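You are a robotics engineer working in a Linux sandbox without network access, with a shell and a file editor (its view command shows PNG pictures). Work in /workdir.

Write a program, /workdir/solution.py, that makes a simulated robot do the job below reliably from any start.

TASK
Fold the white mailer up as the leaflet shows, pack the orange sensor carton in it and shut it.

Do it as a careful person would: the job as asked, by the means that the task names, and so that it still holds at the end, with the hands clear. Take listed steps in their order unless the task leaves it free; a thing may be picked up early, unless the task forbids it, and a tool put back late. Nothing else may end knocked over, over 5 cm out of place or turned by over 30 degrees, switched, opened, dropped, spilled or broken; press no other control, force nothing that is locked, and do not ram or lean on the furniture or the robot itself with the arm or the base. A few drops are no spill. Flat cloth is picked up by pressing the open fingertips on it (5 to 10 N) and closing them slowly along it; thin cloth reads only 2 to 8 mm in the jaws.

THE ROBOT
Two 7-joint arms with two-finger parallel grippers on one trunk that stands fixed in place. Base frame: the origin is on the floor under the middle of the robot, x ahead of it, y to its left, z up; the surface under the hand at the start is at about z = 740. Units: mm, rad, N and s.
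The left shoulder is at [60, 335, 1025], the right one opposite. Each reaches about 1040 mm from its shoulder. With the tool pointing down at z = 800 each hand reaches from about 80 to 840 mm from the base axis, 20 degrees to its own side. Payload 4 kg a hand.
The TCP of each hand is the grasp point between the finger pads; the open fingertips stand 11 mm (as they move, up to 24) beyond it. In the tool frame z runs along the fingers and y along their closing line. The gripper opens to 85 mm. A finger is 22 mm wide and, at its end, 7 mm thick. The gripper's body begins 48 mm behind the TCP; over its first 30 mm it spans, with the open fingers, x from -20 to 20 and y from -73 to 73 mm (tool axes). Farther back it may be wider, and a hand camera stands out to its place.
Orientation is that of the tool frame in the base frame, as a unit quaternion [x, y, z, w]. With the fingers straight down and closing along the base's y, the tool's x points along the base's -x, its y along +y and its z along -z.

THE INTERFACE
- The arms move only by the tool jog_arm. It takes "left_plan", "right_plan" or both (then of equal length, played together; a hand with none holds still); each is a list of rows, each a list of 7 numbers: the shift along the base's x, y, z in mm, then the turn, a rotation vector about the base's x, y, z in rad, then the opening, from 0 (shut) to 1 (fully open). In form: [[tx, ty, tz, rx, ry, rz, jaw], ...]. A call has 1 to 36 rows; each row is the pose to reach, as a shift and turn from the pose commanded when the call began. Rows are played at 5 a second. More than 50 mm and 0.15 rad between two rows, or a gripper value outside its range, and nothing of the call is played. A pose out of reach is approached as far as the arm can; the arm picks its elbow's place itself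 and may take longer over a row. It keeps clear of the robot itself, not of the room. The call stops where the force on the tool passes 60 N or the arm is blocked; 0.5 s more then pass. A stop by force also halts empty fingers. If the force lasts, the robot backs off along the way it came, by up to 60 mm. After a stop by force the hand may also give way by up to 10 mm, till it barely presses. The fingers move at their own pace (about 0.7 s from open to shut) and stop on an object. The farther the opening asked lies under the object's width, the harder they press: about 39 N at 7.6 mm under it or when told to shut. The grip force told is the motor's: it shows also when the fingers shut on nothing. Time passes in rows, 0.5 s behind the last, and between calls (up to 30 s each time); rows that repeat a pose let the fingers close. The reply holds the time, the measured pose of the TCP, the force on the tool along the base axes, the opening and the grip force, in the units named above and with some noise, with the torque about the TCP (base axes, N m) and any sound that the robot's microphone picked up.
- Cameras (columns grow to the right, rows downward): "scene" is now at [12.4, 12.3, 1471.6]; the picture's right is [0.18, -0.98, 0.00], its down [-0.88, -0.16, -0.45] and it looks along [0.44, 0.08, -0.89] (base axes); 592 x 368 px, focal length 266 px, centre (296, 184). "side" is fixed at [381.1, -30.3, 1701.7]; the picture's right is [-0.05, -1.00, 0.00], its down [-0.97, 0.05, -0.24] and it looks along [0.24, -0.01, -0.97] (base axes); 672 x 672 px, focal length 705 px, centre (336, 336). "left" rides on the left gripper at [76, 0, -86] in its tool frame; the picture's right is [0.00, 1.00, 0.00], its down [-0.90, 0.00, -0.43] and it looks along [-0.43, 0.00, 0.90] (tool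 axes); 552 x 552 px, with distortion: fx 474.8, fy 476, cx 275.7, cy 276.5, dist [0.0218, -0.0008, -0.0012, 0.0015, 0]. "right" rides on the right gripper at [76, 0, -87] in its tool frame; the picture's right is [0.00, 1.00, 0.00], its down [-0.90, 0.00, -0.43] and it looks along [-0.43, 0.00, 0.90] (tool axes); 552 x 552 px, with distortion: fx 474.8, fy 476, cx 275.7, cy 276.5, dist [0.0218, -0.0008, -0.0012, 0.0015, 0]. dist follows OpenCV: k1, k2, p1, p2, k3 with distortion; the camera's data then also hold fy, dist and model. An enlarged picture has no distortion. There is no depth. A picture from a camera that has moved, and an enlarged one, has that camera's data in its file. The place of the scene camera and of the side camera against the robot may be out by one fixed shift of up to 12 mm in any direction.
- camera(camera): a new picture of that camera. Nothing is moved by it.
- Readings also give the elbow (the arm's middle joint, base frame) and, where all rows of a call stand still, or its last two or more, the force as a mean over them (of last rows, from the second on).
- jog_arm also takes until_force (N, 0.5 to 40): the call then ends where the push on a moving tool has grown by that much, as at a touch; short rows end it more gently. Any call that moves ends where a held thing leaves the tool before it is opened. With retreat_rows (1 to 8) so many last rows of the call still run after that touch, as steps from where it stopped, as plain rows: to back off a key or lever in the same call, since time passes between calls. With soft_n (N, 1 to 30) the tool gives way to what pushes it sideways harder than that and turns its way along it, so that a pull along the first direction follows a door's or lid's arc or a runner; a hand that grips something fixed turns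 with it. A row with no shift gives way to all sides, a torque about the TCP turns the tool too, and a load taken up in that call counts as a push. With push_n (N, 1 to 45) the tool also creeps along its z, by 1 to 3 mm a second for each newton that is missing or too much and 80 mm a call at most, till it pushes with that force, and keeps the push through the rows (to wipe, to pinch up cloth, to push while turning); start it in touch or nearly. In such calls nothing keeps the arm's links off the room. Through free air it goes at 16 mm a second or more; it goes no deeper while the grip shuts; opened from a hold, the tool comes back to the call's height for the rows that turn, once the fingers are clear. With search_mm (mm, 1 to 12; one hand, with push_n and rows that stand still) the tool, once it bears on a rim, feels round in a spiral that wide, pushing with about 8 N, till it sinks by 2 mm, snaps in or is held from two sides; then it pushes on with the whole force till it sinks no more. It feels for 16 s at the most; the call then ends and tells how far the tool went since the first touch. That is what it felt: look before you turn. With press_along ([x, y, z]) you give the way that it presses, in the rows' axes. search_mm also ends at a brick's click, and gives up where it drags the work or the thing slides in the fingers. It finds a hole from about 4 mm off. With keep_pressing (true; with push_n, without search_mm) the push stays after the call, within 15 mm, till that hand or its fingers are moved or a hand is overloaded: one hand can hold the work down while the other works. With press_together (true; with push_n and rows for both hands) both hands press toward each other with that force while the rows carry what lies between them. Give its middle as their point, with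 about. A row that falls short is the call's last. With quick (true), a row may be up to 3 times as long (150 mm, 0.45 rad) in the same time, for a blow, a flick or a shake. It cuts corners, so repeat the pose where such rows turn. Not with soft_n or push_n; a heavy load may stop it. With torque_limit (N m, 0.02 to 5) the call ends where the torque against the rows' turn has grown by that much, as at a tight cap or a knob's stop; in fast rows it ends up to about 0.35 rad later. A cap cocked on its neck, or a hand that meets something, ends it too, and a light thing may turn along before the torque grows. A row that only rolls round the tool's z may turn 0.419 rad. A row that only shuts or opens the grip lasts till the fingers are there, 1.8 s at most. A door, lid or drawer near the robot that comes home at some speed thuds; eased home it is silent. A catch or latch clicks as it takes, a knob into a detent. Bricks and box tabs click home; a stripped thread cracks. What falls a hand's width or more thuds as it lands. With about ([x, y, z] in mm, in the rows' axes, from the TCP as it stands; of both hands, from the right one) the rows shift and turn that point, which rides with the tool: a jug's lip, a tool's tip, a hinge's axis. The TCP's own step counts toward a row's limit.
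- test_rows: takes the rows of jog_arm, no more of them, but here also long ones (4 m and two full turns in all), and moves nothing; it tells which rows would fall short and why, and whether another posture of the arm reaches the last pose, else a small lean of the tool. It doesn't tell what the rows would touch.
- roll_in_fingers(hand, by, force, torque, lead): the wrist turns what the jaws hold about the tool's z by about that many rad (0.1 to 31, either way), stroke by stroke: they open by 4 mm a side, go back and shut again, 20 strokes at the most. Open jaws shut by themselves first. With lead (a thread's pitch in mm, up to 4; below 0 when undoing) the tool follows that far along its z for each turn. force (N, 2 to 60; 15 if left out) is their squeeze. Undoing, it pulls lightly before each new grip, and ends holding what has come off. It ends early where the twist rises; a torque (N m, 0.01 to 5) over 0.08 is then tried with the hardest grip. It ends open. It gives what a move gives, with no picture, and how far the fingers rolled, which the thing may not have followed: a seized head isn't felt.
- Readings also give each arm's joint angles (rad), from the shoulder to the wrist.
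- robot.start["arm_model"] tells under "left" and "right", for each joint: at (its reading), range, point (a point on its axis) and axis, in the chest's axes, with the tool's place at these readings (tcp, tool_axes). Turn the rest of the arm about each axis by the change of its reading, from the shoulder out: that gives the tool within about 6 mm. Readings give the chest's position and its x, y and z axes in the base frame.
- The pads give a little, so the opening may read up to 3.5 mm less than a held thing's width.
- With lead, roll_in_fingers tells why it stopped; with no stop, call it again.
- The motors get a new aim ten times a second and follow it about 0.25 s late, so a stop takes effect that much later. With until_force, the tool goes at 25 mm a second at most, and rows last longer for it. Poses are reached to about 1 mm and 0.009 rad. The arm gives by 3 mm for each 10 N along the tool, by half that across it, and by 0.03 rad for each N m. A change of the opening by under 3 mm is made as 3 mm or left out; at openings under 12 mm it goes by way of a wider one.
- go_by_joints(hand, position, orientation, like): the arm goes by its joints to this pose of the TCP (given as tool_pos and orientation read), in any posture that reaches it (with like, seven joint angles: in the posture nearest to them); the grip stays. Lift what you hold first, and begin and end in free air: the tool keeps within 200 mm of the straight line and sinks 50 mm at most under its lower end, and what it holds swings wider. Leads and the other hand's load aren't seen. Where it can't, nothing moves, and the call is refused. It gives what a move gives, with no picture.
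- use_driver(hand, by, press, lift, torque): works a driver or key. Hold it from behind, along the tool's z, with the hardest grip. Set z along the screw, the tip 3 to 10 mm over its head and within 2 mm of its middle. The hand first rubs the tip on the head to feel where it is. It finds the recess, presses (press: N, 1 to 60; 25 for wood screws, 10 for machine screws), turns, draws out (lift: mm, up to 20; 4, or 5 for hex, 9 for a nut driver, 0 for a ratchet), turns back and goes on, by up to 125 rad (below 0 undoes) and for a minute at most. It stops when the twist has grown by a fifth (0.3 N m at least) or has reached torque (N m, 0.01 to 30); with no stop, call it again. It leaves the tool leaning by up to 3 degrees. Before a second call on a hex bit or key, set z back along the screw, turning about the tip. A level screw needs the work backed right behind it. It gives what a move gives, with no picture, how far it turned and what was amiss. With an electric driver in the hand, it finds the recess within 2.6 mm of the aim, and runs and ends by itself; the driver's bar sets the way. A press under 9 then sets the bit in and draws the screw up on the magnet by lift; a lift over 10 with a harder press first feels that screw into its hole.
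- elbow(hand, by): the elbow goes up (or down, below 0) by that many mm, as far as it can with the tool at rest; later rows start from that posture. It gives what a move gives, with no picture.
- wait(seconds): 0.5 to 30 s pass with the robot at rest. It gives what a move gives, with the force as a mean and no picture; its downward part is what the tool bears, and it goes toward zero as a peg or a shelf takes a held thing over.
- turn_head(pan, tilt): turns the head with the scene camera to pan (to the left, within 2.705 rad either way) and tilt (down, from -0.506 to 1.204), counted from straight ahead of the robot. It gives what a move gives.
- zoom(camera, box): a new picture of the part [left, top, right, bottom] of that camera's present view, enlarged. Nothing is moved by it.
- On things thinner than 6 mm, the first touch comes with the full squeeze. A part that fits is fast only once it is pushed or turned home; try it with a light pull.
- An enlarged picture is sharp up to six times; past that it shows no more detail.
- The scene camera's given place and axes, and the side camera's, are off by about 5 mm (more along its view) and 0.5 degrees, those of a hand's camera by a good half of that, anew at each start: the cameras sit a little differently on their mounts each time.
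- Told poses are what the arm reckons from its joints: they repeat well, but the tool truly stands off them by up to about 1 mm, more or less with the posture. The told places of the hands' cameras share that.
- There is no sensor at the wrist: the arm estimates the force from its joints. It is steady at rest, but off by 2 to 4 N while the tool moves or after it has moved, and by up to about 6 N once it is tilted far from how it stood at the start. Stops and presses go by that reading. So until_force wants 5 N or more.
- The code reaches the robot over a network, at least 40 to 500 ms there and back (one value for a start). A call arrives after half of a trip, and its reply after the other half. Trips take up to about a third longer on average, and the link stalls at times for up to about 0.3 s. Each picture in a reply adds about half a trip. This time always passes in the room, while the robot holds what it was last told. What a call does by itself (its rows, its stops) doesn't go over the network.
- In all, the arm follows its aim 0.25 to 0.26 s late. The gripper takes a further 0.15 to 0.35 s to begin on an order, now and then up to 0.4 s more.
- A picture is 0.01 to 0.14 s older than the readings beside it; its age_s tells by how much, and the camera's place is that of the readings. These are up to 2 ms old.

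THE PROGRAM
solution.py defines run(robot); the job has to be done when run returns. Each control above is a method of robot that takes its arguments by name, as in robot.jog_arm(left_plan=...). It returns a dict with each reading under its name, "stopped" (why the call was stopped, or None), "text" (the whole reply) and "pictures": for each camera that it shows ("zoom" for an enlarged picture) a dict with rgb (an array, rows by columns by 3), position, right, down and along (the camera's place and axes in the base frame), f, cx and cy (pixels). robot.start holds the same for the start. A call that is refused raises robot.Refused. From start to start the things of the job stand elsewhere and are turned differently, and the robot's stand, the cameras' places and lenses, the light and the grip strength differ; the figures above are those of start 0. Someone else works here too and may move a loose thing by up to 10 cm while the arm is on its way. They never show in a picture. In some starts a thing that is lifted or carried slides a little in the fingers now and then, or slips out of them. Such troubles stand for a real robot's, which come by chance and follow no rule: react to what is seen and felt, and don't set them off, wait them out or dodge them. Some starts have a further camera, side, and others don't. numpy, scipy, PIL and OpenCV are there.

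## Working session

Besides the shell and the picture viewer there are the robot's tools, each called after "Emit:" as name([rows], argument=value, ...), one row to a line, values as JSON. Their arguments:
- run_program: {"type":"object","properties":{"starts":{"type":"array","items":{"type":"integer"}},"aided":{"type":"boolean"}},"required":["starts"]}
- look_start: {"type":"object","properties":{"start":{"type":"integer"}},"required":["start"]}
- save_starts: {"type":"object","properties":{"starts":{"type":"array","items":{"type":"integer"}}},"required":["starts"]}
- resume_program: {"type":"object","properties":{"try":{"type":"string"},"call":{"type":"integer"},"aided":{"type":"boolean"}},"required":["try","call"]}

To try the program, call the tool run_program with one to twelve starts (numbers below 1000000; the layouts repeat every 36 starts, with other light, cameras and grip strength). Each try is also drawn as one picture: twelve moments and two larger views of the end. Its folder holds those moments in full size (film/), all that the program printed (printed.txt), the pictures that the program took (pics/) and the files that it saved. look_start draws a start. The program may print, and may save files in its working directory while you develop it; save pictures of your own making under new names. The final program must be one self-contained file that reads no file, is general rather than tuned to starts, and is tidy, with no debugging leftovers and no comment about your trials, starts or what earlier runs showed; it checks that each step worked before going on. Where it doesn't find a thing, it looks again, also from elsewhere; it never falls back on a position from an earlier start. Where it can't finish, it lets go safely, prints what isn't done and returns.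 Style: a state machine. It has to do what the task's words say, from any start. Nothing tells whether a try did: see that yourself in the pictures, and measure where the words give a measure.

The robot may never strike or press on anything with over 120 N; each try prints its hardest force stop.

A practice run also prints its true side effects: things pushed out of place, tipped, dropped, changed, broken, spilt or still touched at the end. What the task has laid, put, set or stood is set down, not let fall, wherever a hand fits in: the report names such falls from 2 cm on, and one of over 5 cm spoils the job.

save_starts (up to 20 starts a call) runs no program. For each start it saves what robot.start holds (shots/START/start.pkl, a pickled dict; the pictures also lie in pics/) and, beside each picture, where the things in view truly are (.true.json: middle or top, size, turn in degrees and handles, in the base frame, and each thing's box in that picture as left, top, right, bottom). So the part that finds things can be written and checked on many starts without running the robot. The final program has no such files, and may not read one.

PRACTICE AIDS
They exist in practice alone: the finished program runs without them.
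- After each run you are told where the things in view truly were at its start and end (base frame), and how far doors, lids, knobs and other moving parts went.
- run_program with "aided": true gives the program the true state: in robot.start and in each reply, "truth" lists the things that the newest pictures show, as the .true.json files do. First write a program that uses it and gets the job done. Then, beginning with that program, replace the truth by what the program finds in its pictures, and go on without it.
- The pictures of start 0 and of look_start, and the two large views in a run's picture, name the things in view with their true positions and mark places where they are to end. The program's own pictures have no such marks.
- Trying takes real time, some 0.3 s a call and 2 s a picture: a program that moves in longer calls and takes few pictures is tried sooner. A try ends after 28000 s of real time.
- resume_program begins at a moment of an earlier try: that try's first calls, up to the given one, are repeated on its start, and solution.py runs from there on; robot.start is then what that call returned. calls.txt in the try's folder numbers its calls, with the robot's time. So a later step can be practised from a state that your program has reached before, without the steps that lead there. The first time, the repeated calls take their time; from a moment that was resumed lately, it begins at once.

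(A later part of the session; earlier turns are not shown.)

Emit:
run_program(starts=[118,119,126,131,132,134,138,139,140,109,137,110], aided=true)

```text
start 118: the program ran to its end; ended at 941 s after 411 calls; force stops 0; side effects: none; picture: runs/057_start118/film.png
truly, at the start (base frame, mm): white mailer middle [534.0, -160.0, 741.0], turned -24.0 degrees; orange sensor carton middle [461.0, 119.0, 754.0], turned -137.0 degrees; white mailer inside top [536.0, -156.0, 743.0], turned -24.0 degrees; white mailer right front ear middle [600.0, -274.0, 741.0], turned to -0.0 degrees (shut 90.0, open 0.0); white mailer front wall middle [502.0, -232.0, 741.0], turned to 0.0 degrees (shut 90.0, open 0.0); white mailer left lid wing middle [509.0, 23.0, 741.0], turned to 0.0 degrees (shut 90.0, open 0.0); white mailer tuck flap middle [627.0, 50.0, 741.0], turned to -0.0 degrees (shut 90.0, open 0.0); white mailer lid middle [598.0, -17.0, 741.0], turned to -0.0 degrees (shut 90.0, open 0.0); white mailer right outer wall middle [640.0, -207.0, 741.0], turned to -0.0 degrees (shut 90.0, open 0.0); white mailer left front ear middle [404.0, -187.0, 741.0], turned to -0.0 degrees (shut 90.0, open 0.0); white mailer right wall top middle [668.0, -220.0, 741.0], turned to -0.0 degrees (shut 90.0, open 0.0); white mailer left back ear middle [467.0, -45.0, 741.0], turned to 0.0 degrees (shut 90.0, open 0.0); white mailer right inner wall middle [696.0, -232.0, 741.0], turned to -0.0 degrees (shut 90.0, open 0.0); white mailer back wall middle [566.0, -88.0, 741.0], turned to -0.0 degrees (shut 90.0, open 0.0); mailer leaflet middle [830.0, 181.0, 873.0], turned -46.0 degrees; white mailer left outer wall middle [428.0, -113.0, 741.0], turned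 to -0.0 degrees (shut 90.0, open 0.0)
truly, at the end (base frame, mm): white mailer middle [434.0, -44.0, 741.0], turned -91.0 degrees; orange sensor carton middle [432.0, -34.0, 757.0], turned -91.0 degrees; white mailer inside top [438.0, -44.0, 743.0], turned -91.0 degrees; white mailer right wall top middle [433.0, -129.0, 796.0], turned to 92.5 degrees (shut 90.0, open 0.0); white mailer right outer wall middle [433.0, -132.0, 769.0], turned to 89.5 degrees (shut 90.0, open 0.0); white mailer right front ear middle [403.0, -128.0, 768.0], turned to 89.4 degrees (shut 90.0, open 0.0); white mailer right inner wall middle [433.0, -125.0, 770.0], turned to 86.8 degrees (shut 90.0, open 0.0); white mailer right back ear middle [461.0, -129.0, 767.0], turned to 89.4 degrees (shut 90.0, open 0.0); white mailer right lid wing middle [434.0, -116.0, 775.0], turned to 103.1 degrees (shut 90.0, open 0.0); white mailer lid middle [434.0, -44.0, 794.0], turned to 91.5 degrees (shut 90.0, open 0.0); white mailer left wall top middle [435.0, 41.0, 796.0], turned to 93.5 degrees (shut 90.0, open 0.0); white mailer left outer wall middle [435.0, 45.0, 769.0], turned to 89.5 degrees (shut 90.0, open 0.0)
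truly, parts that move: white mailer right front ear turns from 90 (shut) to 0 (open) degrees: -0 at the start, -48.7 to 172 on the way, 89.4 at the end; white mailer front wall turns from 90 (shut) to 0 (open) degrees: 0 at the start, 0 to 153.8 on the way, 89.3 at the end; white mailer left lid wing turns from 90 (shut) to 0 (open) degrees: 0 at the start, -0.6 to 172 on the way, 103.2 at the end; white mailer tuck flap turns from 90 (shut) to 0 (open) degrees: -0 at the start, -51.8 to 116.5 on the way, 88 at the end; white mailer lid turns from 90 (shut) to 0 (open) degrees: -0 at the start, -8.9 to 91.5 on the way, 91.5 at the end; white mailer right outer wall turns from 90 (shut) to 0 (open) degrees: -0 at the start, -0.3 to 90.6 on the way, 89.5 at the end; white mailer left front ear turns from 90 (shut) to 0 (open) degrees: -0 at the start, -48.7 to 172 on the way, 89.6 at the end; white mailer right wall top turns from 90 (shut) to 0 (open) degrees: -0 at the start, -2.4 to 95.3 on the way, 92.5 at the end
The carton is packed and the mailer is shut.
t=941 SHUT {} @434,-44,-91.0 fr=89 ba=91 li=92 tu=88 Lfe=90 Lbe=89 Lo=90 Lr=94 Li=86 Lw=103 Rfe=89 Rbe=89 Ro=90 Rr=92 Ri=87 Rw=103

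start 119: the program ran to its end; ended at 912 s after 412 calls; force stops 0; side effects: none; picture: runs/057_start119/film.png
truly, at the start (base frame, mm): white mailer middle [560.0, -55.0, 741.0], turned -105.0 degrees; orange sensor carton middle [377.0, 59.0, 754.0], turned -65.0 degrees; white mailer inside top [564.0, -56.0, 743.0], turned -105.0 degrees; white mailer left front ear middle [514.0, 69.0, 741.0], turned to -0.0 degrees (shut 90.0, open 0.0); white mailer left inner wall middle [607.0, 116.0, 741.0], turned to -0.0 degrees (shut 90.0, open 0.0); white mailer left wall top middle [599.0, 87.0, 741.0], turned to -0.0 degrees (shut 90.0, open 0.0); white mailer left outer wall middle [591.0, 57.0, 741.0], turned to -0.0 degrees (shut 90.0, open 0.0); white mailer left back ear middle [663.0, 28.0, 741.0], turned to 0.0 degrees (shut 90.0, open 0.0); white mailer front wall middle [484.0, -35.0, 741.0], turned to 0.0 degrees (shut 90.0, open 0.0); white mailer right inner wall middle [514.0, -226.0, 741.0], turned to -0.0 degrees (shut 90.0, open 0.0); white mailer right wall top middle [522.0, -197.0, 741.0], turned to -0.0 degrees (shut 90.0, open 0.0); white mailer right outer wall middle [530.0, -167.0, 741.0], turned to -0.0 degrees (shut 90.0, open 0.0); white mailer right front ear middle [458.0, -138.0, 741.0], turned to -0.0 degrees (shut 90.0, open 0.0); white mailer right back ear middle [607.0, -179.0, 741.0], turned to 0.0 degrees (shut 90.0, open 0.0); white mailer back wall middle [637.0, -76.0, 741.0], turned to -0.0 degrees (shut 90.0, open 0.0); white mailer left lid wing middle [737.0, -3.0, 741.0], turned to 0.0 degrees (shut 90.0, open 0.0)
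truly, at the end (base frame, mm): white mailer middle [440.0, -43.0, 741.0], turned -89.0 degrees; orange sensor carton middle [439.0, -33.0, 757.0], turned 90.0 degrees; white mailer inside top [444.0, -43.0, 743.0], turned -89.0 degrees; white mailer right wall top middle [442.0, -129.0, 796.0], turned to 91.8 degrees (shut 90.0, open 0.0); white mailer right outer wall middle [442.0, -132.0, 769.0], turned to 89.5 degrees (shut 90.0, open 0.0); white mailer right front ear middle [412.0, -129.0, 768.0], turned to 89.4 degrees (shut 90.0, open 0.0); white mailer right inner wall middle [442.0, -125.0, 770.0], turned to 87.4 degrees (shut 90.0, open 0.0); white mailer right back ear middle [470.0, -128.0, 767.0], turned to 89.4 degrees (shut 90.0, open 0.0); white mailer right lid wing middle [442.0, -116.0, 775.0], turned to 103.0 degrees (shut 90.0, open 0.0); white mailer left wall top middle [439.0, 42.0, 796.0], turned to 92.3 degrees (shut 90.0, open 0.0); white mailer lid middle [441.0, -43.0, 794.0], turned to 91.5 degrees (shut 90.0, open 0.0); white mailer left outer wall middle [439.0, 45.0, 769.0], turned to 89.5 degrees (shut 90.0, open 0.0); white mailer front wall middle [388.0, -44.0, 769.0], turned to 89.4 degrees (shut 90.0, open 0.0); white mailer tuck flap middle [391.0, -44.0, 768.0], turned to 88.0 degrees (shut 90.0, open 0.0)
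truly, parts that move: white mailer left front ear turns from 90 (shut) to 0 (open) degrees: -0 at the start, -50.6 to 172 on the way, 89.4 at the end; white mailer left inner wall turns from 90 (shut) to 0 (open) degrees: -0 at the start, -0 to 110.2 on the way, 86.9 at the end; white mailer left wall top turns from 90 (shut) to 0 (open) degrees: -0 at the start, -2.4 to 94.5 on the way, 92.3 at the end; white mailer left outer wall turns from 90 (shut) to 0 (open) degrees: -0 at the start, -0.1 to 90.7 on the way, 89.5 at the end; white mailer left back ear turns from 90 (shut) to 0 (open) degrees: 0 at the start, -35.5 to 172 on the way, 89.4 at the end; white mailer front wall turns from 90 (shut) to 0 (open) degrees: 0 at the start, 0 to 154.3 on the way, 89.4 at the end; white mailer right inner wall turns from 90 (shut) to 0 (open) degrees: -0 at the start, -0 to 109.9 on the way, 87.4 at the end; white mailer right wall top turns from 90 (shut) to 0 (open) degrees: -0 at the start, -2.2 to 95.5 on the way, 91.8 at the end
The carton is packed and the mailer is shut.
t=912 SHUT {} @440,-43,-89.0 fr=89 ba=91 li=92 tu=88 Lfe=89 Lbe=89 Lo=90 Lr=92 Li=87 Lw=103 Rfe=89 Rbe=89 Ro=90 Rr=92 Ri=87 Rw=103

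start 126: the program ran to its end; ended at 923 s after 415 calls; force stops 0; side effects: none; picture: runs/057_start126/film.png
truly, at the start (base frame, mm): white mailer middle [586.0, -159.0, 741.0], turned 43.0 degrees; orange sensor carton middle [481.0, 122.0, 754.0], turned 68.0 degrees; white mailer inside top [583.0, -156.0, 743.0], turned 43.0 degrees; white mailer left front ear middle [561.0, -289.0, 741.0], turned to -0.0 degrees (shut 90.0, open 0.0); white mailer left inner wall middle [457.0, -280.0, 741.0], turned to -0.0 degrees (shut 90.0, open 0.0); white mailer left wall top middle [479.0, -259.0, 741.0], turned to -0.0 degrees (shut 90.0, open 0.0); white mailer left outer wall middle [502.0, -238.0, 741.0], turned to -0.0 degrees (shut 90.0, open 0.0); white mailer front wall middle [640.0, -216.0, 741.0], turned to 0.0 degrees (shut 90.0, open 0.0); white mailer left back ear middle [455.0, -176.0, 741.0], turned to 0.0 degrees (shut 90.0, open 0.0); white mailer tuck flap middle [429.0, 9.0, 741.0], turned to -0.0 degrees (shut 90.0, open 0.0); white mailer right lid wing middle [549.0, 22.0, 741.0], turned to 0.0 degrees (shut 90.0, open 0.0); white mailer lid middle [479.0, -45.0, 741.0], turned to -0.0 degrees (shut 90.0, open 0.0); white mailer back wall middle [532.0, -101.0, 741.0], turned to -0.0 degrees (shut 90.0, open 0.0); white mailer right back ear middle [611.0, -29.0, 741.0], turned to 0.0 degrees (shut 90.0, open 0.0); white mailer left lid wing middle [408.0, -111.0, 741.0], turned to 0.0 degrees (shut 90.0, open 0.0); white mailer right front ear middle [718.0, -142.0, 741.0], turned to -0.0 degrees (shut 90.0, open 0.0)
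truly, at the end (base frame, mm): white mailer middle [439.0, -57.0, 741.0], turned -90.0 degrees; orange sensor carton middle [439.0, -48.0, 757.0], turned 89.0 degrees; white mailer inside top [443.0, -58.0, 743.0], turned -90.0 degrees; white mailer right wall top middle [438.0, -143.0, 796.0], turned to 91.9 degrees (shut 90.0, open 0.0); white mailer right outer wall middle [438.0, -146.0, 769.0], turned to 89.5 degrees (shut 90.0, open 0.0); white mailer right front ear middle [408.0, -142.0, 768.0], turned to 89.4 degrees (shut 90.0, open 0.0); white mailer right inner wall middle [438.0, -139.0, 770.0], turned to 87.3 degrees (shut 90.0, open 0.0); white mailer right back ear middle [466.0, -143.0, 767.0], turned to 89.4 degrees (shut 90.0, open 0.0); white mailer right lid wing middle [439.0, -130.0, 775.0], turned to 103.0 degrees (shut 90.0, open 0.0); white mailer lid middle [439.0, -57.0, 794.0], turned to 91.3 degrees (shut 90.0, open 0.0); white mailer front wall middle [387.0, -57.0, 769.0], turned to 89.2 degrees (shut 90.0, open 0.0); white mailer tuck flap middle [390.0, -57.0, 768.0], turned to 88.2 degrees (shut 90.0, open 0.0); white mailer back wall middle [490.0, -58.0, 769.0], turned to 91.2 degrees (shut 90.0, open 0.0); white mailer left wall top middle [439.0, 28.0, 796.0], turned to 92.2 degrees (shut 90.0, open 0.0)
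truly, parts that move: white mailer left front ear turns from 90 (shut) to 0 (open) degrees: -0 at the start, -49.2 to 172 on the way, 89.4 at the end; white mailer left inner wall turns from 90 (shut) to 0 (open) degrees: -0 at the start, -0 to 110.6 on the way, 87.1 at the end; white mailer left wall top turns from 90 (shut) to 0 (open) degrees: -0 at the start, -2.6 to 94.4 on the way, 92.2 at the end; white mailer left outer wall turns from 90 (shut) to 0 (open) degrees: -0 at the start, -0.1 to 90.5 on the way, 89.5 at the end; white mailer front wall turns from 90 (shut) to 0 (open) degrees: 0 at the start, 0 to 153.9 on the way, 89.2 at the end; white mailer left back ear turns from 90 (shut) to 0 (open) degrees: 0 at the start, -35.7 to 172 on the way, 89.4 at the end; white mailer tuck flap turns from 90 (shut) to 0 (open) degrees: -0 at the start, -51 to 116.5 on the way, 88.2 at the end; white mailer right lid wing turns from 90 (shut) to 0 (open) degrees: 0 at the start, 0 to 172 on the way, 103 at the end
The carton is packed and the mailer is shut.
t=923 SHUT {} @439,-57,-90.0 fr=89 ba=91 li=91 tu=88 Lfe=89 Lbe=89 Lo=90 Lr=92 Li=87 Lw=103 Rfe=89 Rbe=89 Ro=90 Rr=92 Ri=87 Rw=103

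start 131: the program ran to its end; ended at 995 s after 411 calls; force stops 0; side effects: none; picture: runs/057_start131/film.png
truly, at the start (base frame, mm): white mailer middle [392.0, -133.0, 741.0], turned -73.0 degrees; orange sensor carton middle [514.0, 99.0, 754.0], turned 1.0 degrees; white mailer inside top [396.0, -131.0, 743.0], turned -73.0 degrees; white mailer right wall top middle [435.0, -273.0, 741.0], turned to -0.0 degrees (shut 90.0, open 0.0); white mailer right inner wall middle [444.0, -302.0, 741.0], turned to -0.0 degrees (shut 90.0, open 0.0); white mailer right outer wall middle [426.0, -243.0, 741.0], turned to -0.0 degrees (shut 90.0, open 0.0); white mailer right back ear middle [498.0, -212.0, 741.0], turned to 0.0 degrees (shut 90.0, open 0.0); white mailer left back ear middle [435.0, -7.0, 741.0], turned to 0.0 degrees (shut 90.0, open 0.0); white mailer left lid wing middle [514.0, 6.0, 741.0], turned to 0.0 degrees (shut 90.0, open 0.0); white mailer right front ear middle [349.0, -258.0, 741.0], turned to -0.0 degrees (shut 90.0, open 0.0); white mailer left inner wall middle [340.0, 37.0, 741.0], turned to -0.0 degrees (shut 90.0, open 0.0); white mailer left wall top middle [349.0, 8.0, 741.0], turned to -0.0 degrees (shut 90.0, open 0.0); white mailer right lid wing middle [571.0, -179.0, 741.0], turned to 0.0 degrees (shut 90.0, open 0.0); white mailer left outer wall middle [358.0, -22.0, 741.0], turned to -0.0 degrees (shut 90.0, open 0.0); white mailer back wall middle [468.0, -109.0, 741.0], turned to -0.0 degrees (shut 90.0, open 0.0); white mailer front wall middle [317.0, -156.0, 741.0], turned to 0.0 degrees (shut 90.0, open 0.0)
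truly, at the end (base frame, mm): white mailer middle [432.0, -22.0, 741.0], turned -90.0 degrees; orange sensor carton middle [431.0, -10.0, 757.0], turned 90.0 degrees; white mailer inside top [436.0, -22.0, 743.0], turned -90.0 degrees; blue patch lead middle [462.0, -513.0, 742.0]; blue plug middle [563.0, -490.0, 746.0], turned -90.0 degrees; green patch lead middle [462.0, -599.0, 742.0]; blue plug middle [587.0, -534.0, 746.0], turned -90.0 degrees; green plug middle [563.0, -576.0, 746.0], turned -90.0 degrees; white mailer right wall top middle [432.0, -107.0, 796.0], turned to 92.7 degrees (shut 90.0, open 0.0); white mailer right outer wall middle [432.0, -110.0, 769.0], turned to 89.5 degrees (shut 90.0, open 0.0); white mailer right front ear middle [403.0, -107.0, 768.0], turned to 89.4 degrees (shut 90.0, open 0.0); white mailer right inner wall middle [432.0, -103.0, 769.0], turned to 86.6 degrees (shut 90.0, open 0.0); white mailer right back ear middle [461.0, -107.0, 767.0], turned to 89.4 degrees (shut 90.0, open 0.0); green plug middle [587.0, -620.0, 746.0], turned -90.0 degrees; white mailer right lid wing middle [433.0, -94.0, 775.0], turned to 103.1 degrees (shut 90.0, open 0.0); yellow patch lead middle [462.0, -686.0, 742.0]
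truly, parts that move: white mailer right wall top turns from 90 (shut) to 0 (open) degrees: -0 at the start, -2.3 to 94.8 on the way, 92.7 at the end; white mailer right inner wall turns from 90 (shut) to 0 (open) degrees: -0 at the start, -0 to 109.5 on the way, 86.6 at the end; white mailer right outer wall turns from 90 (shut) to 0 (open) degrees: -0 at the start, -0.1 to 90.6 on the way, 89.5 at the end; white mailer right back ear turns from 90 (shut) to 0 (open) degrees: 0 at the start, -34.4 to 172 on the way, 89.4 at the end; white mailer left back ear turns from 90 (shut) to 0 (open) degrees: 0 at the start, -34.4 to 172 on the way, 89.4 at the end; white mailer left lid wing turns from 90 (shut) to 0 (open) degrees: 0 at the start, -0.1 to 172 on the way, 103.2 at the end; white mailer right front ear turns from 90 (shut) to 0 (open) degrees: -0 at the start, -42.2 to 172 on the way, 89.4 at the end; white mailer left inner wall turns from 90 (shut) to 0 (open) degrees: -0 at the start, -0 to 109.9 on the way, 87 at the end
The carton is packed and the mailer is shut.
t=995 SHUT {} @432,-22,-90.0 fr=89 ba=91 li=91 tu=88 Lfe=89 Lbe=89 Lo=90 Lr=92 Li=87 Lw=103 Rfe=89 Rbe=89 Ro=90 Rr=93 Ri=87 Rw=103

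start 132: the program ran to its end; ended at 1087 s after 427 calls; force stops 0; side effects: none; picture: runs/057_start132/film.png
truly, at the start (base frame, mm): white mailer middle [539.0, 4.0, 741.0], turned 66.0 degrees; orange sensor carton middle [444.0, 228.0, 754.0], turned 163.0 degrees; white mailer inside top [535.0, 6.0, 743.0], turned 66.0 degrees; white mailer left front ear middle [566.0, -125.0, 741.0], turned to -0.0 degrees (shut 90.0, open 0.0); white mailer left wall top middle [479.0, -130.0, 741.0], turned to -0.0 degrees (shut 90.0, open 0.0); white mailer left outer wall middle [492.0, -102.0, 741.0], turned to -0.0 degrees (shut 90.0, open 0.0); white mailer left inner wall middle [467.0, -158.0, 741.0], turned to -0.0 degrees (shut 90.0, open 0.0); white mailer right lid wing middle [434.0, 156.0, 741.0], turned to 0.0 degrees (shut 90.0, open 0.0); white mailer left back ear middle [424.0, -63.0, 741.0], turned to 0.0 degrees (shut 90.0, open 0.0); white mailer right back ear middle [511.0, 134.0, 741.0], turned to 0.0 degrees (shut 90.0, open 0.0); white mailer front wall middle [611.0, -28.0, 741.0], turned to 0.0 degrees (shut 90.0, open 0.0); white mailer right inner wall middle [610.0, 166.0, 741.0], turned to -0.0 degrees (shut 90.0, open 0.0); white mailer right wall top middle [598.0, 139.0, 741.0], turned to -0.0 degrees (shut 90.0, open 0.0); white mailer right outer wall middle [585.0, 110.0, 741.0], turned to -0.0 degrees (shut 90.0, open 0.0); white mailer back wall middle [466.0, 36.0, 741.0], turned to -0.0 degrees (shut 90.0, open 0.0); white mailer left lid wing middle [356.0, -21.0, 741.0], turned to 0.0 degrees (shut 90.0, open 0.0)
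truly, at the end (base frame, mm): white mailer middle [434.0, 18.0, 741.0], turned -88.0 degrees; orange sensor carton middle [433.0, 27.0, 757.0], turned -89.0 degrees; white mailer inside top [438.0, 19.0, 743.0], turned -88.0 degrees; white mailer left wall top middle [431.0, 104.0, 796.0], turned to 93.2 degrees (shut 90.0, open 0.0); white mailer left outer wall middle [431.0, 107.0, 769.0], turned to 89.5 degrees (shut 90.0, open 0.0); white mailer left front ear middle [402.0, 103.0, 768.0], turned to 89.4 degrees (shut 90.0, open 0.0); white mailer left back ear middle [460.0, 104.0, 767.0], turned to 89.4 degrees (shut 90.0, open 0.0); white mailer left inner wall middle [431.0, 100.0, 769.0], turned to 86.0 degrees (shut 90.0, open 0.0); white mailer left lid wing middle [432.0, 91.0, 775.0], turned to 103.2 degrees (shut 90.0, open 0.0); white mailer right wall top middle [436.0, -67.0, 796.0], turned to 92.9 degrees (shut 90.0, open 0.0); white mailer right outer wall middle [436.0, -70.0, 769.0], turned to 89.5 degrees (shut 90.0, open 0.0); white mailer right front ear middle [407.0, -68.0, 768.0], turned to 89.4 degrees (shut 90.0, open 0.0); white mailer right inner wall middle [436.0, -63.0, 769.0], turned to 86.4 degrees (shut 90.0, open 0.0); white mailer right back ear middle [465.0, -66.0, 767.0], turned to 89.4 degrees (shut 90.0, open 0.0); white mailer right lid wing middle [437.0, -54.0, 775.0], turned to 103.1 degrees (shut 90.0, open 0.0)
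truly, parts that move: white mailer left front ear turns from 90 (shut) to 0 (open) degrees: -0 at the start, -47.9 to 172 on the way, 89.4 at the end; white mailer left wall top turns from 90 (shut) to 0 (open) degrees: -0 at the start, -2.4 to 96.2 on the way, 93.2 at the end; white mailer left outer wall turns from 90 (shut) to 0 (open) degrees: -0 at the start, -1.8 to 90.6 on the way, 89.5 at the end; white mailer left inner wall turns from 90 (shut) to 0 (open) degrees: -0 at the start, -0 to 111.2 on the way, 86 at the end; white mailer right lid wing turns from 90 (shut) to 0 (open) degrees: 0 at the start, 0 to 172 on the way, 103.1 at the end; white mailer left back ear turns from 90 (shut) to 0 (open) degrees: 0 at the start, -32 to 172 on the way, 89.4 at the end; white mailer right back ear turns from 90 (shut) to 0 (open) degrees: 0 at the start, -32 to 172 on the way, 89.4 at the end; white mailer front wall turns from 90 (shut) to 0 (open) degrees: 0 at the start, 0 to 153.5 on the way, 89.3 at the end
Setback while trying to see how the mailer stands: the mailer is not to be made out
Setback while trying to see how the mailer stands: the mailer is not to be made out
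The carton is packed and the mailer is shut.
t=1087 SHUT {} @434,18,-88.0 fr=89 ba=91 li=92 tu=88 Lfe=89 Lbe=89 Lo=90 Lr=93 Li=86 Lw=103 Rfe=89 Rbe=89 Ro=90 Rr=93 Ri=86 Rw=103

start 134: the program ran to its end; ended at 995 s after 417 calls; force stops 0; side effects: none; picture: runs/057_start134/film.png
truly, at the start (base frame, mm): white mailer middle [590.0, -76.0, 741.0], turned -143.0 degrees; orange sensor carton middle [374.0, 71.0, 754.0], turned 21.0 degrees; white mailer inside top [593.0, -79.0, 743.0], turned -143.0 degrees; white mailer right lid wing middle [607.0, -260.0, 741.0], turned to 0.0 degrees (shut 90.0, open 0.0); white mailer left front ear middle [630.0, 50.0, 741.0], turned to -0.0 degrees (shut 90.0, open 0.0); white mailer right back ear middle [551.0, -202.0, 741.0], turned to 0.0 degrees (shut 90.0, open 0.0); white mailer front wall middle [543.0, -13.0, 741.0], turned to 0.0 degrees (shut 90.0, open 0.0); white mailer right inner wall middle [449.0, -182.0, 741.0], turned to -0.0 degrees (shut 90.0, open 0.0); white mailer right wall top middle [473.0, -164.0, 741.0], turned to -0.0 degrees (shut 90.0, open 0.0); white mailer right outer wall middle [497.0, -145.0, 741.0], turned to -0.0 degrees (shut 90.0, open 0.0); white mailer left outer wall middle [683.0, -6.0, 741.0], turned to -0.0 degrees (shut 90.0, open 0.0); white mailer lid middle [684.0, -201.0, 741.0], turned to -0.0 degrees (shut 90.0, open 0.0); white mailer left wall top middle [708.0, 12.0, 741.0], turned to -0.0 degrees (shut 90.0, open 0.0); white mailer tuck flap middle [728.0, -260.0, 741.0], turned to -0.0 degrees (shut 90.0, open 0.0); white mailer right front ear middle [458.0, -78.0, 741.0], turned to -0.0 degrees (shut 90.0, open 0.0); white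 mailer back wall middle [638.0, -139.0, 741.0], turned to -0.0 degrees (shut 90.0, open 0.0)
truly, at the end (base frame, mm): white mailer middle [434.0, 22.0, 741.0], turned -89.0 degrees; orange sensor carton middle [432.0, 29.0, 757.0], turned -89.0 degrees; white mailer inside top [438.0, 22.0, 743.0], turned -89.0 degrees; white mailer left wall top middle [432.0, 107.0, 796.0], turned to 92.1 degrees (shut 90.0, open 0.0); white mailer left outer wall middle [432.0, 110.0, 769.0], turned to 89.5 degrees (shut 90.0, open 0.0); white mailer left front ear middle [403.0, 106.0, 768.0], turned to 89.4 degrees (shut 90.0, open 0.0); white mailer left inner wall middle [432.0, 103.0, 770.0], turned to 87.1 degrees (shut 90.0, open 0.0); white mailer left back ear middle [461.0, 107.0, 767.0], turned to 89.4 degrees (shut 90.0, open 0.0); white mailer left lid wing middle [433.0, 94.0, 775.0], turned to 103.2 degrees (shut 90.0, open 0.0); white mailer right wall top middle [436.0, -64.0, 796.0], turned to 92.3 degrees (shut 90.0, open 0.0); white mailer right outer wall middle [436.0, -67.0, 769.0], turned to 89.5 degrees (shut 90.0, open 0.0); white mailer right front ear middle [406.0, -64.0, 768.0], turned to 89.4 degrees (shut 90.0, open 0.0); white mailer right inner wall middle [436.0, -60.0, 770.0], turned to 86.9 degrees (shut 90.0, open 0.0); white mailer right back ear middle [464.0, -63.0, 767.0], turned to 89.4 degrees (shut 90.0, open 0.0); white mailer right lid wing middle [436.0, -51.0, 775.0], turned to 103.1 degrees (shut 90.0, open 0.0)
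truly, parts that move: white mailer right lid wing turns from 90 (shut) to 0 (open) degrees: 0 at the start, 0 to 172 on the way, 103.1 at the end; white mailer left front ear turns from 90 (shut) to 0 (open) degrees: -0 at the start, -51.3 to 172 on the way, 89.4 at the end; white mailer right back ear turns from 90 (shut) to 0 (open) degrees: 0 at the start, -36.2 to 172 on the way, 89.4 at the end; white mailer front wall turns from 90 (shut) to 0 (open) degrees: 0 at the start, 0 to 154.5 on the way, 89.3 at the end; white mailer right inner wall turns from 90 (shut) to 0 (open) degrees: -0 at the start, -0 to 109.8 on the way, 86.9 at the end; white mailer right wall top turns from 90 (shut) to 0 (open) degrees: -0 at the start, -2.4 to 94.7 on the way, 92.3 at the end; white mailer right outer wall turns from 90 (shut) to 0 (open) degrees: -0 at the start, -0 to 90.6 on the way, 89.5 at the end; white mailer left outer wall turns from 90 (shut) to 0 (open) degrees: -0 at the start, -0.7 to 90.5 on the way, 89.5 at the end
The carton is packed and the mailer is shut.
t=995 SHUT {} @434,22,-89.0 fr=89 ba=91 li=92 tu=88 Lfe=89 Lbe=89 Lo=90 Lr=92 Li=87 Lw=103 Rfe=89 Rbe=89 Ro=90 Rr=92 Ri=87 Rw=103

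start 138: the program ran to its end; ended at 1173 s after 457 calls; force stops 0; side effects: none; picture: runs/057_start138/film.png
truly, at the start (base frame, mm): white mailer middle [552.0, -113.0, 741.0], turned -141.0 degrees; orange sensor carton middle [562.0, 132.0, 754.0], turned 100.0 degrees; white mailer inside top [555.0, -116.0, 743.0], turned -141.0 degrees; white mailer right back ear middle [518.0, -241.0, 741.0], turned to 0.0 degrees (shut 90.0, open 0.0); white mailer right inner wall middle [415.0, -225.0, 741.0], turned to -0.0 degrees (shut 90.0, open 0.0); white mailer right wall top middle [438.0, -206.0, 741.0], turned to -0.0 degrees (shut 90.0, open 0.0); white mailer right outer wall middle [462.0, -187.0, 741.0], turned to -0.0 degrees (shut 90.0, open 0.0); white mailer right lid wing middle [576.0, -296.0, 741.0], turned to 0.0 degrees (shut 90.0, open 0.0); white mailer right front ear middle [420.0, -121.0, 741.0], turned to -0.0 degrees (shut 90.0, open 0.0); white mailer back wall middle [602.0, -175.0, 741.0], turned to -0.0 degrees (shut 90.0, open 0.0); white mailer left front ear middle [586.0, 15.0, 741.0], turned to -0.0 degrees (shut 90.0, open 0.0); white mailer front wall middle [503.0, -52.0, 741.0], turned to 0.0 degrees (shut 90.0, open 0.0); white mailer lid middle [651.0, -235.0, 741.0], turned to -0.0 degrees (shut 90.0, open 0.0); white mailer tuck flap middle [698.0, -292.0, 741.0], turned to -0.0 degrees (shut 90.0, open 0.0); white mailer left outer wall middle [642.0, -40.0, 741.0], turned to -0.0 degrees (shut 90.0, open 0.0); white mailer left wall top middle [666.0, -21.0, 741.0], turned to -0.0 degrees (shut 90.0, open 0.0)
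truly, at the end (base frame, mm): white mailer middle [447.0, -46.0, 741.0], turned -87.0 degrees; orange sensor carton middle [445.0, -40.0, 757.0], turned -87.0 degrees; white mailer inside top [451.0, -45.0, 743.0], turned -87.0 degrees; white mailer right wall top middle [452.0, -131.0, 796.0], turned to 91.3 degrees (shut 90.0, open 0.0); white mailer right outer wall middle [452.0, -134.0, 769.0], turned to 89.5 degrees (shut 90.0, open 0.0); white mailer right front ear middle [423.0, -132.0, 768.0], turned to 89.4 degrees (shut 90.0, open 0.0); white mailer right inner wall middle [452.0, -127.0, 770.0], turned to 87.9 degrees (shut 90.0, open 0.0); white mailer right lid wing middle [452.0, -118.0, 775.0], turned to 103.0 degrees (shut 90.0, open 0.0); white mailer right back ear middle [481.0, -129.0, 767.0], turned to 89.4 degrees (shut 90.0, open 0.0); white mailer lid middle [448.0, -46.0, 794.0], turned to 91.4 degrees (shut 90.0, open 0.0); white mailer left wall top middle [442.0, 39.0, 796.0], turned to 91.9 degrees (shut 90.0, open 0.0); white mailer front wall middle [395.0, -49.0, 769.0], turned to 89.3 degrees (shut 90.0, open 0.0); white mailer tuck flap middle [398.0, -49.0, 768.0], turned to 88.1 degrees (shut 90.0, open 0.0); white mailer left outer wall middle [442.0, 43.0, 769.0], turned to 89.5 degrees (shut 90.0, open 0.0)
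truly, parts that move: white mailer right back ear turns from 90 (shut) to 0 (open) degrees: 0 at the start, -39.4 to 172 on the way, 89.4 at the end; white mailer right inner wall turns from 90 (shut) to 0 (open) degrees: -0 at the start, -0 to 110.3 on the way, 87.9 at the end; white mailer right wall top turns from 90 (shut) to 0 (open) degrees: -0 at the start, -2.4 to 97.4 on the way, 91.3 at the end; white mailer right outer wall turns from 90 (shut) to 0 (open) degrees: -0 at the start, -0 to 90.6 on the way, 89.5 at the end; white mailer right lid wing turns from 90 (shut) to 0 (open) degrees: 0 at the start, 0 to 172 on the way, 103 at the end; white mailer right front ear turns from 90 (shut) to 0 (open) degrees: -0 at the start, -54.4 to 172 on the way, 89.4 at the end; white mailer back wall turns from 90 (shut) to 0 (open) degrees: -0 at the start, -0.1 to 151.1 on the way, 91.1 at the end; white mailer left front ear turns from 90 (shut) to 0 (open) degrees: -0 at the start, -54.4 to 172 on the way, 89.4 at the end
Setback while trying to pack the carton: the fingers don't have the carton
Setback while trying to shut the lid: the lid did not go all the way down
The carton is packed and the mailer is shut.
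t=1173 SHUT {'PACK()': 2, 'SHUT()': 2} @447,-46,-87.0 fr=89 ba=91 li=91 tu=88 Lfe=89 Lbe=89 Lo=90 Lr=92 Li=87 Lw=103 Rfe=89 Rbe=89 Ro=90 Rr=91 Ri=88 Rw=103

start 139: the program ran to its end; ended at 1009 s after 418 calls; force stops 0; side effects: none; picture: runs/057_start139/film.png
truly, at the start (base frame, mm): white mailer middle [527.0, -160.0, 741.0], turned -50.0 degrees; orange sensor carton middle [573.0, 131.0, 754.0], turned -37.0 degrees; white mailer inside top [530.0, -158.0, 743.0], turned -50.0 degrees; white mailer front wall middle [467.0, -211.0, 741.0], turned to 0.0 degrees (shut 90.0, open 0.0); white mailer right front ear middle [537.0, -293.0, 741.0], turned to -0.0 degrees (shut 90.0, open 0.0); white mailer right outer wall middle [602.0, -249.0, 741.0], turned to -0.0 degrees (shut 90.0, open 0.0); white mailer right wall top middle [622.0, -273.0, 741.0], turned to -0.0 degrees (shut 90.0, open 0.0); white mailer left front ear middle [399.0, -128.0, 741.0], turned to -0.0 degrees (shut 90.0, open 0.0); white mailer right inner wall middle [641.0, -296.0, 741.0], turned to -0.0 degrees (shut 90.0, open 0.0); white mailer left inner wall middle [414.0, -25.0, 741.0], turned to -0.0 degrees (shut 90.0, open 0.0); white mailer left back ear middle [518.0, -28.0, 741.0], turned to 0.0 degrees (shut 90.0, open 0.0); white mailer left wall top middle [433.0, -48.0, 741.0], turned to -0.0 degrees (shut 90.0, open 0.0); white mailer left lid wing middle [586.0, 15.0, 741.0], turned to 0.0 degrees (shut 90.0, open 0.0); white mailer left outer wall middle [453.0, -71.0, 741.0], turned to -0.0 degrees (shut 90.0, open 0.0); white mailer right back ear middle [656.0, -193.0, 741.0], turned to 0.0 degrees (shut 90.0, open 0.0); white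 mailer back wall middle [588.0, -110.0, 741.0], turned to -0.0 degrees (shut 90.0, open 0.0)
truly, at the end (base frame, mm): white mailer middle [439.0, -40.0, 741.0], turned -89.0 degrees; orange sensor carton middle [438.0, -30.0, 757.0], turned -89.0 degrees; white mailer inside top [443.0, -40.0, 743.0], turned -89.0 degrees; white mailer right wall top middle [440.0, -125.0, 796.0], turned to 92.8 degrees (shut 90.0, open 0.0); white mailer right outer wall middle [440.0, -129.0, 769.0], turned to 89.5 degrees (shut 90.0, open 0.0); white mailer right inner wall middle [440.0, -122.0, 769.0], turned to 86.4 degrees (shut 90.0, open 0.0); white mailer right back ear middle [468.0, -125.0, 767.0], turned to 89.4 degrees (shut 90.0, open 0.0); white mailer right lid wing middle [440.0, -113.0, 775.0], turned to 103.1 degrees (shut 90.0, open 0.0); white mailer left wall top middle [438.0, 45.0, 796.0], turned to 92.6 degrees (shut 90.0, open 0.0); white mailer lid middle [439.0, -40.0, 794.0], turned to 91.4 degrees (shut 90.0, open 0.0); white mailer left outer wall middle [438.0, 48.0, 769.0], turned to 89.5 degrees (shut 90.0, open 0.0); white mailer left front ear middle [409.0, 45.0, 768.0], turned to 89.4 degrees (shut 90.0, open 0.0); white mailer left inner wall middle [438.0, 41.0, 770.0], turned to 86.6 degrees (shut 90.0, open 0.0)
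truly, parts that move: white mailer front wall turns from 90 (shut) to 0 (open) degrees: 0 at the start, 0 to 154.5 on the way, 89.3 at the end; white mailer right front ear turns from 90 (shut) to 0 (open) degrees: -0 at the start, -51.3 to 172 on the way, 89.4 at the end; white mailer right outer wall turns from 90 (shut) to 0 (open) degrees: -0 at the start, -0.2 to 90.6 on the way, 89.5 at the end; white mailer right wall top turns from 90 (shut) to 0 (open) degrees: -0 at the start, -2.4 to 94.7 on the way, 92.8 at the end; white mailer left front ear turns from 90 (shut) to 0 (open) degrees: -0 at the start, -51.3 to 172 on the way, 89.4 at the end; white mailer right inner wall turns from 90 (shut) to 0 (open) degrees: -0 at the start, -0 to 110.3 on the way, 86.4 at the end; white mailer left inner wall turns from 90 (shut) to 0 (open) degrees: -0 at the start, -0 to 110.7 on the way, 86.6 at the end; white mailer left back ear turns from 90 (shut) to 0 (open) degrees: 0 at the start, -40.2 to 172 on the way, 89.4 at the end
The carton is packed and the mailer is shut.
t=1009 SHUT {} @439,-40,-89.0 fr=89 ba=91 li=91 tu=88 Lfe=89 Lbe=89 Lo=90 Lr=93 Li=87 Lw=103 Rfe=89 Rbe=89 Ro=90 Rr=93 Ri=86 Rw=103

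start 140: the program ran to its end; ended at 925 s after 417 calls; force stops 0; side effects: none; picture: runs/057_start140/film.png
truly, at the start (base frame, mm): white mailer middle [545.0, -122.0, 741.0], turned -172.0 degrees; orange sensor carton middle [549.0, 165.0, 754.0], turned 142.0 degrees; white mailer inside top [546.0, -126.0, 743.0], turned -172.0 degrees; white mailer right back ear middle [450.0, -215.0, 741.0], turned to 0.0 degrees (shut 90.0, open 0.0); white mailer back wall middle [557.0, -201.0, 741.0], turned to -0.0 degrees (shut 90.0, open 0.0); white mailer right lid wing middle [472.0, -292.0, 741.0], turned to 0.0 degrees (shut 90.0, open 0.0); white mailer lid middle [568.0, -277.0, 741.0], turned to -0.0 degrees (shut 90.0, open 0.0); white mailer right outer wall middle [430.0, -139.0, 741.0], turned to -0.0 degrees (shut 90.0, open 0.0); white mailer right wall top middle [400.0, -144.0, 741.0], turned to -0.0 degrees (shut 90.0, open 0.0); white mailer right inner wall middle [370.0, -148.0, 741.0], turned to -0.0 degrees (shut 90.0, open 0.0); white mailer tuck flap middle [579.0, -350.0, 741.0], turned to -0.0 degrees (shut 90.0, open 0.0); white mailer left back ear middle [663.0, -183.0, 741.0], turned to 0.0 degrees (shut 90.0, open 0.0); white mailer right front ear middle [428.0, -61.0, 741.0], turned to -0.0 degrees (shut 90.0, open 0.0); white mailer left lid wing middle [664.0, -264.0, 741.0], turned to 0.0 degrees (shut 90.0, open 0.0); white mailer front wall middle [534.0, -45.0, 741.0], turned to 0.0 degrees (shut 90.0, open 0.0); white mailer left outer wall middle [660.0, -105.0, 741.0], turned to -0.0 degrees (shut 90.0, open 0.0)
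truly, at the end (base frame, mm): white mailer middle [444.0, -49.0, 741.0], turned -89.0 degrees; orange sensor carton middle [442.0, -38.0, 757.0], turned 91.0 degrees; white mailer inside top [448.0, -49.0, 743.0], turned -89.0 degrees; white mailer right wall top middle [445.0, -134.0, 796.0], turned to 92.2 degrees (shut 90.0, open 0.0); white mailer right outer wall middle [446.0, -137.0, 769.0], turned to 89.5 degrees (shut 90.0, open 0.0); white mailer right inner wall middle [445.0, -130.0, 770.0], turned to 87.0 degrees (shut 90.0, open 0.0); white mailer right back ear middle [474.0, -133.0, 767.0], turned to 89.4 degrees (shut 90.0, open 0.0); white mailer right lid wing middle [446.0, -121.0, 775.0], turned to 103.0 degrees (shut 90.0, open 0.0); white mailer lid middle [444.0, -49.0, 794.0], turned to 91.5 degrees (shut 90.0, open 0.0); white mailer left wall top middle [442.0, 36.0, 796.0], turned to 91.7 degrees (shut 90.0, open 0.0); white mailer front wall middle [392.0, -50.0, 769.0], turned to 89.4 degrees (shut 90.0, open 0.0); white mailer tuck flap middle [395.0, -50.0, 768.0], turned to 88.0 degrees (shut 90.0, open 0.0)
truly, parts that move: white mailer right back ear turns from 90 (shut) to 0 (open) degrees: 0 at the start, -34.7 to 172 on the way, 89.4 at the end; white mailer back wall turns from 90 (shut) to 0 (open) degrees: -0 at the start, -0.1 to 149.9 on the way, 91 at the end; white mailer right lid wing turns from 90 (shut) to 0 (open) degrees: 0 at the start, 0 to 172 on the way, 103 at the end; white mailer lid turns from 90 (shut) to 0 (open) degrees: -0 at the start, -9.5 to 91.5 on the way, 91.5 at the end; white mailer right outer wall turns from 90 (shut) to 0 (open) degrees: -0 at the start, -0 to 90.8 on the way, 89.5 at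 the end; white mailer right wall top turns from 90 (shut) to 0 (open) degrees: -0 at the start, -2.3 to 94.7 on the way, 92.2 at the end; white mailer right inner wall turns from 90 (shut) to 0 (open) degrees: -0 at the start, -0 to 111.5 on the way, 87 at the end; white mailer tuck flap turns from 90 (shut) to 0 (open) degrees: -0 at the start, -51.5 to 115.5 on the way, 88 at the end
The carton is packed and the mailer is shut.
t=925 SHUT {} @444,-49,-89.0 fr=89 ba=91 li=92 tu=88 Lfe=89 Lbe=89 Lo=90 Lr=92 Li=88 Lw=103 Rfe=89 Rbe=89 Ro=90 Rr=92 Ri=87 Rw=103

start 109: the program ran to its end; ended at 962 s after 420 calls; force stops 0; side effects: none; picture: runs/057_start109/film.png
truly, at the start (base frame, mm): white mailer middle [568.0, -67.0, 741.0], turned -149.0 degrees; orange sensor carton middle [616.0, 205.0, 754.0], turned -42.0 degrees; white mailer inside top [570.0, -70.0, 743.0], turned -149.0 degrees; white mailer left front ear middle [619.0, 56.0, 741.0], turned to -0.0 degrees (shut 90.0, open 0.0); white mailer right back ear middle [517.0, -189.0, 741.0], turned to 0.0 degrees (shut 90.0, open 0.0); white mailer front wall middle [527.0, 1.0, 741.0], turned to 0.0 degrees (shut 90.0, open 0.0); white mailer right lid wing middle [567.0, -251.0, 741.0], turned to 0.0 degrees (shut 90.0, open 0.0); white mailer right wall top middle [442.0, -143.0, 741.0], turned to -0.0 degrees (shut 90.0, open 0.0); white mailer right inner wall middle [417.0, -159.0, 741.0], turned to -0.0 degrees (shut 90.0, open 0.0); white mailer right outer wall middle [469.0, -127.0, 741.0], turned to -0.0 degrees (shut 90.0, open 0.0); white mailer back wall middle [609.0, -134.0, 741.0], turned to -0.0 degrees (shut 90.0, open 0.0); white mailer lid middle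 [649.0, -200.0, 741.0], turned to -0.0 degrees (shut 90.0, open 0.0); white mailer left outer wall middle [667.0, -6.0, 741.0], turned to -0.0 degrees (shut 90.0, open 0.0); white mailer left wall top middle [693.0, 10.0, 741.0], turned to -0.0 degrees (shut 90.0, open 0.0); white mailer right front ear middle [436.0, -56.0, 741.0], turned to -0.0 degrees (shut 90.0, open 0.0); white mailer left inner wall middle [719.0, 26.0, 741.0], turned to -0.0 degrees (shut 90.0, open 0.0)
truly, at the end (base frame, mm): white mailer middle [430.0, 20.0, 741.0], turned -91.0 degrees; orange sensor carton middle [429.0, 27.0, 757.0], turned -91.0 degrees; white mailer inside top [434.0, 20.0, 743.0], turned -91.0 degrees; white mailer left wall top middle [431.0, 105.0, 796.0], turned to 92.9 degrees (shut 90.0, open 0.0); white mailer left outer wall middle [431.0, 109.0, 769.0], turned to 89.5 degrees (shut 90.0, open 0.0); white mailer left front ear middle [402.0, 106.0, 768.0], turned to 89.6 degrees (shut 90.0, open 0.0); white mailer left inner wall middle [431.0, 101.0, 769.0], turned to 86.4 degrees (shut 90.0, open 0.0); white mailer left back ear middle [460.0, 105.0, 767.0], turned to 89.4 degrees (shut 90.0, open 0.0); white mailer left lid wing middle [432.0, 92.0, 775.0], turned to 103.2 degrees (shut 90.0, open 0.0); white mailer right wall top middle [428.0, -65.0, 796.0], turned to 90.9 degrees (shut 90.0, open 0.0); white mailer right outer wall middle [428.0, -69.0, 769.0], turned to 89.5 degrees (shut 90.0, open 0.0); white mailer right front ear middle [399.0, -65.0, 768.0], turned to 89.4 degrees (shut 90.0, open 0.0); white mailer right back ear middle [457.0, -66.0, 767.0], turned to 89.4 degrees (shut 90.0, open 0.0); white mailer right inner wall middle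 [428.0, -61.0, 770.0], turned to 88.3 degrees (shut 90.0, open 0.0); white mailer right lid wing middle [429.0, -52.0, 775.0], turned to 103.2 degrees (shut 90.0, open 0.0)
truly, parts that move: white mailer left front ear turns from 90 (shut) to 0 (open) degrees: -0 at the start, -45.2 to 172 on the way, 89.6 at the end; white mailer right back ear turns from 90 (shut) to 0 (open) degrees: 0 at the start, -31.6 to 172 on the way, 89.4 at the end; white mailer front wall turns from 90 (shut) to 0 (open) degrees: 0 at the start, 0 to 152.8 on the way, 89.4 at the end; white mailer right lid wing turns from 90 (shut) to 0 (open) degrees: 0 at the start, 0 to 172 on the way, 103.2 at the end; white mailer right wall top turns from 90 (shut) to 0 (open) degrees: -0 at the start, -2.2 to 94.4 on the way, 90.9 at the end; white mailer right inner wall turns from 90 (shut) to 0 (open) degrees: -0 at the start, -0 to 111 on the way, 88.3 at the end; white mailer right outer wall turns from 90 (shut) to 0 (open) degrees: -0 at the start, -0 to 90.6 on the way, 89.5 at the end; white mailer back wall turns from 90 (shut) to 0 (open) degrees: -0 at the start, -0.1 to 149.2 on the way, 91 at the end
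The carton is packed and the mailer is shut.
t=962 SHUT {} @430,20,-91.0 fr=89 ba=91 li=92 tu=88 Lfe=90 Lbe=89 Lo=90 Lr=93 Li=86 Lw=103 Rfe=89 Rbe=89 Ro=90 Rr=91 Ri=88 Rw=103

start 137: the program ran to its end; ended at 1008 s after 411 calls; force stops 0; side effects: none; picture: runs/057_start137/film.png
truly, at the start (base frame, mm): white mailer middle [521.0, -5.0, 741.0], turned 165.0 degrees; orange sensor carton middle [542.0, 365.0, 754.0], turned -87.0 degrees; white mailer inside top [520.0, -9.0, 743.0], turned 165.0 degrees; white mailer lid middle [482.0, -157.0, 741.0], turned to -0.0 degrees (shut 90.0, open 0.0); white mailer left lid wing middle [576.0, -182.0, 741.0], turned to 0.0 degrees (shut 90.0, open 0.0); white mailer back wall middle [501.0, -82.0, 741.0], turned to -0.0 degrees (shut 90.0, open 0.0); white mailer tuck flap middle [463.0, -228.0, 741.0], turned to -0.0 degrees (shut 90.0, open 0.0); white mailer left back ear middle [606.0, -108.0, 741.0], turned to 0.0 degrees (shut 90.0, open 0.0); white mailer right lid wing middle [388.0, -133.0, 741.0], turned to 0.0 degrees (shut 90.0, open 0.0); white mailer right back ear middle [398.0, -53.0, 741.0], turned to 0.0 degrees (shut 90.0, open 0.0); white mailer left outer wall middle [634.0, -35.0, 741.0], turned to -0.0 degrees (shut 90.0, open 0.0); white mailer left wall top middle [664.0, -42.0, 741.0], turned to -0.0 degrees (shut 90.0, open 0.0); white mailer left inner wall middle [693.0, -50.0, 741.0], turned to -0.0 degrees (shut 90.0, open 0.0); white mailer right outer wall middle [409.0, 24.0, 741.0], turned to -0.0 degrees (shut 90.0, open 0.0); white mailer front wall middle [541.0, 71.0, 741.0], turned to 0.0 degrees (shut 90.0, open 0.0); white mailer left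 front ear middle [645.0, 43.0, 741.0], turned to -0.0 degrees (shut 90.0, open 0.0)
truly, at the end (base frame, mm): white mailer middle [431.0, 14.0, 741.0], turned -87.0 degrees; orange sensor carton middle [429.0, 22.0, 757.0], turned -87.0 degrees; white mailer inside top [435.0, 15.0, 743.0], turned -87.0 degrees; white mailer left wall top middle [427.0, 100.0, 796.0], turned to 93.5 degrees (shut 90.0, open 0.0); white mailer left outer wall middle [427.0, 103.0, 769.0], turned to 89.5 degrees (shut 90.0, open 0.0); white mailer left back ear middle [455.0, 101.0, 767.0], turned to 89.4 degrees (shut 90.0, open 0.0); white mailer left front ear middle [397.0, 98.0, 768.0], turned to 89.4 degrees (shut 90.0, open 0.0); white mailer left inner wall middle [427.0, 96.0, 769.0], turned to 85.7 degrees (shut 90.0, open 0.0); white mailer right wall top middle [435.0, -71.0, 796.0], turned to 92.5 degrees (shut 90.0, open 0.0); white mailer left lid wing middle [428.0, 87.0, 775.0], turned to 103.3 degrees (shut 90.0, open 0.0); white mailer right outer wall middle [435.0, -74.0, 769.0], turned to 89.5 degrees (shut 90.0, open 0.0); white mailer right front ear middle [405.0, -72.0, 768.0], turned to 89.4 degrees (shut 90.0, open 0.0); white mailer right inner wall middle [435.0, -67.0, 770.0], turned to 86.8 degrees (shut 90.0, open 0.0); white mailer right back ear middle [463.0, -69.0, 767.0], turned to 89.4 degrees (shut 90.0, open 0.0); white mailer right lid wing middle [435.0, -58.0, 775.0], turned to 103.1 degrees (shut 90.0, open 0.0)
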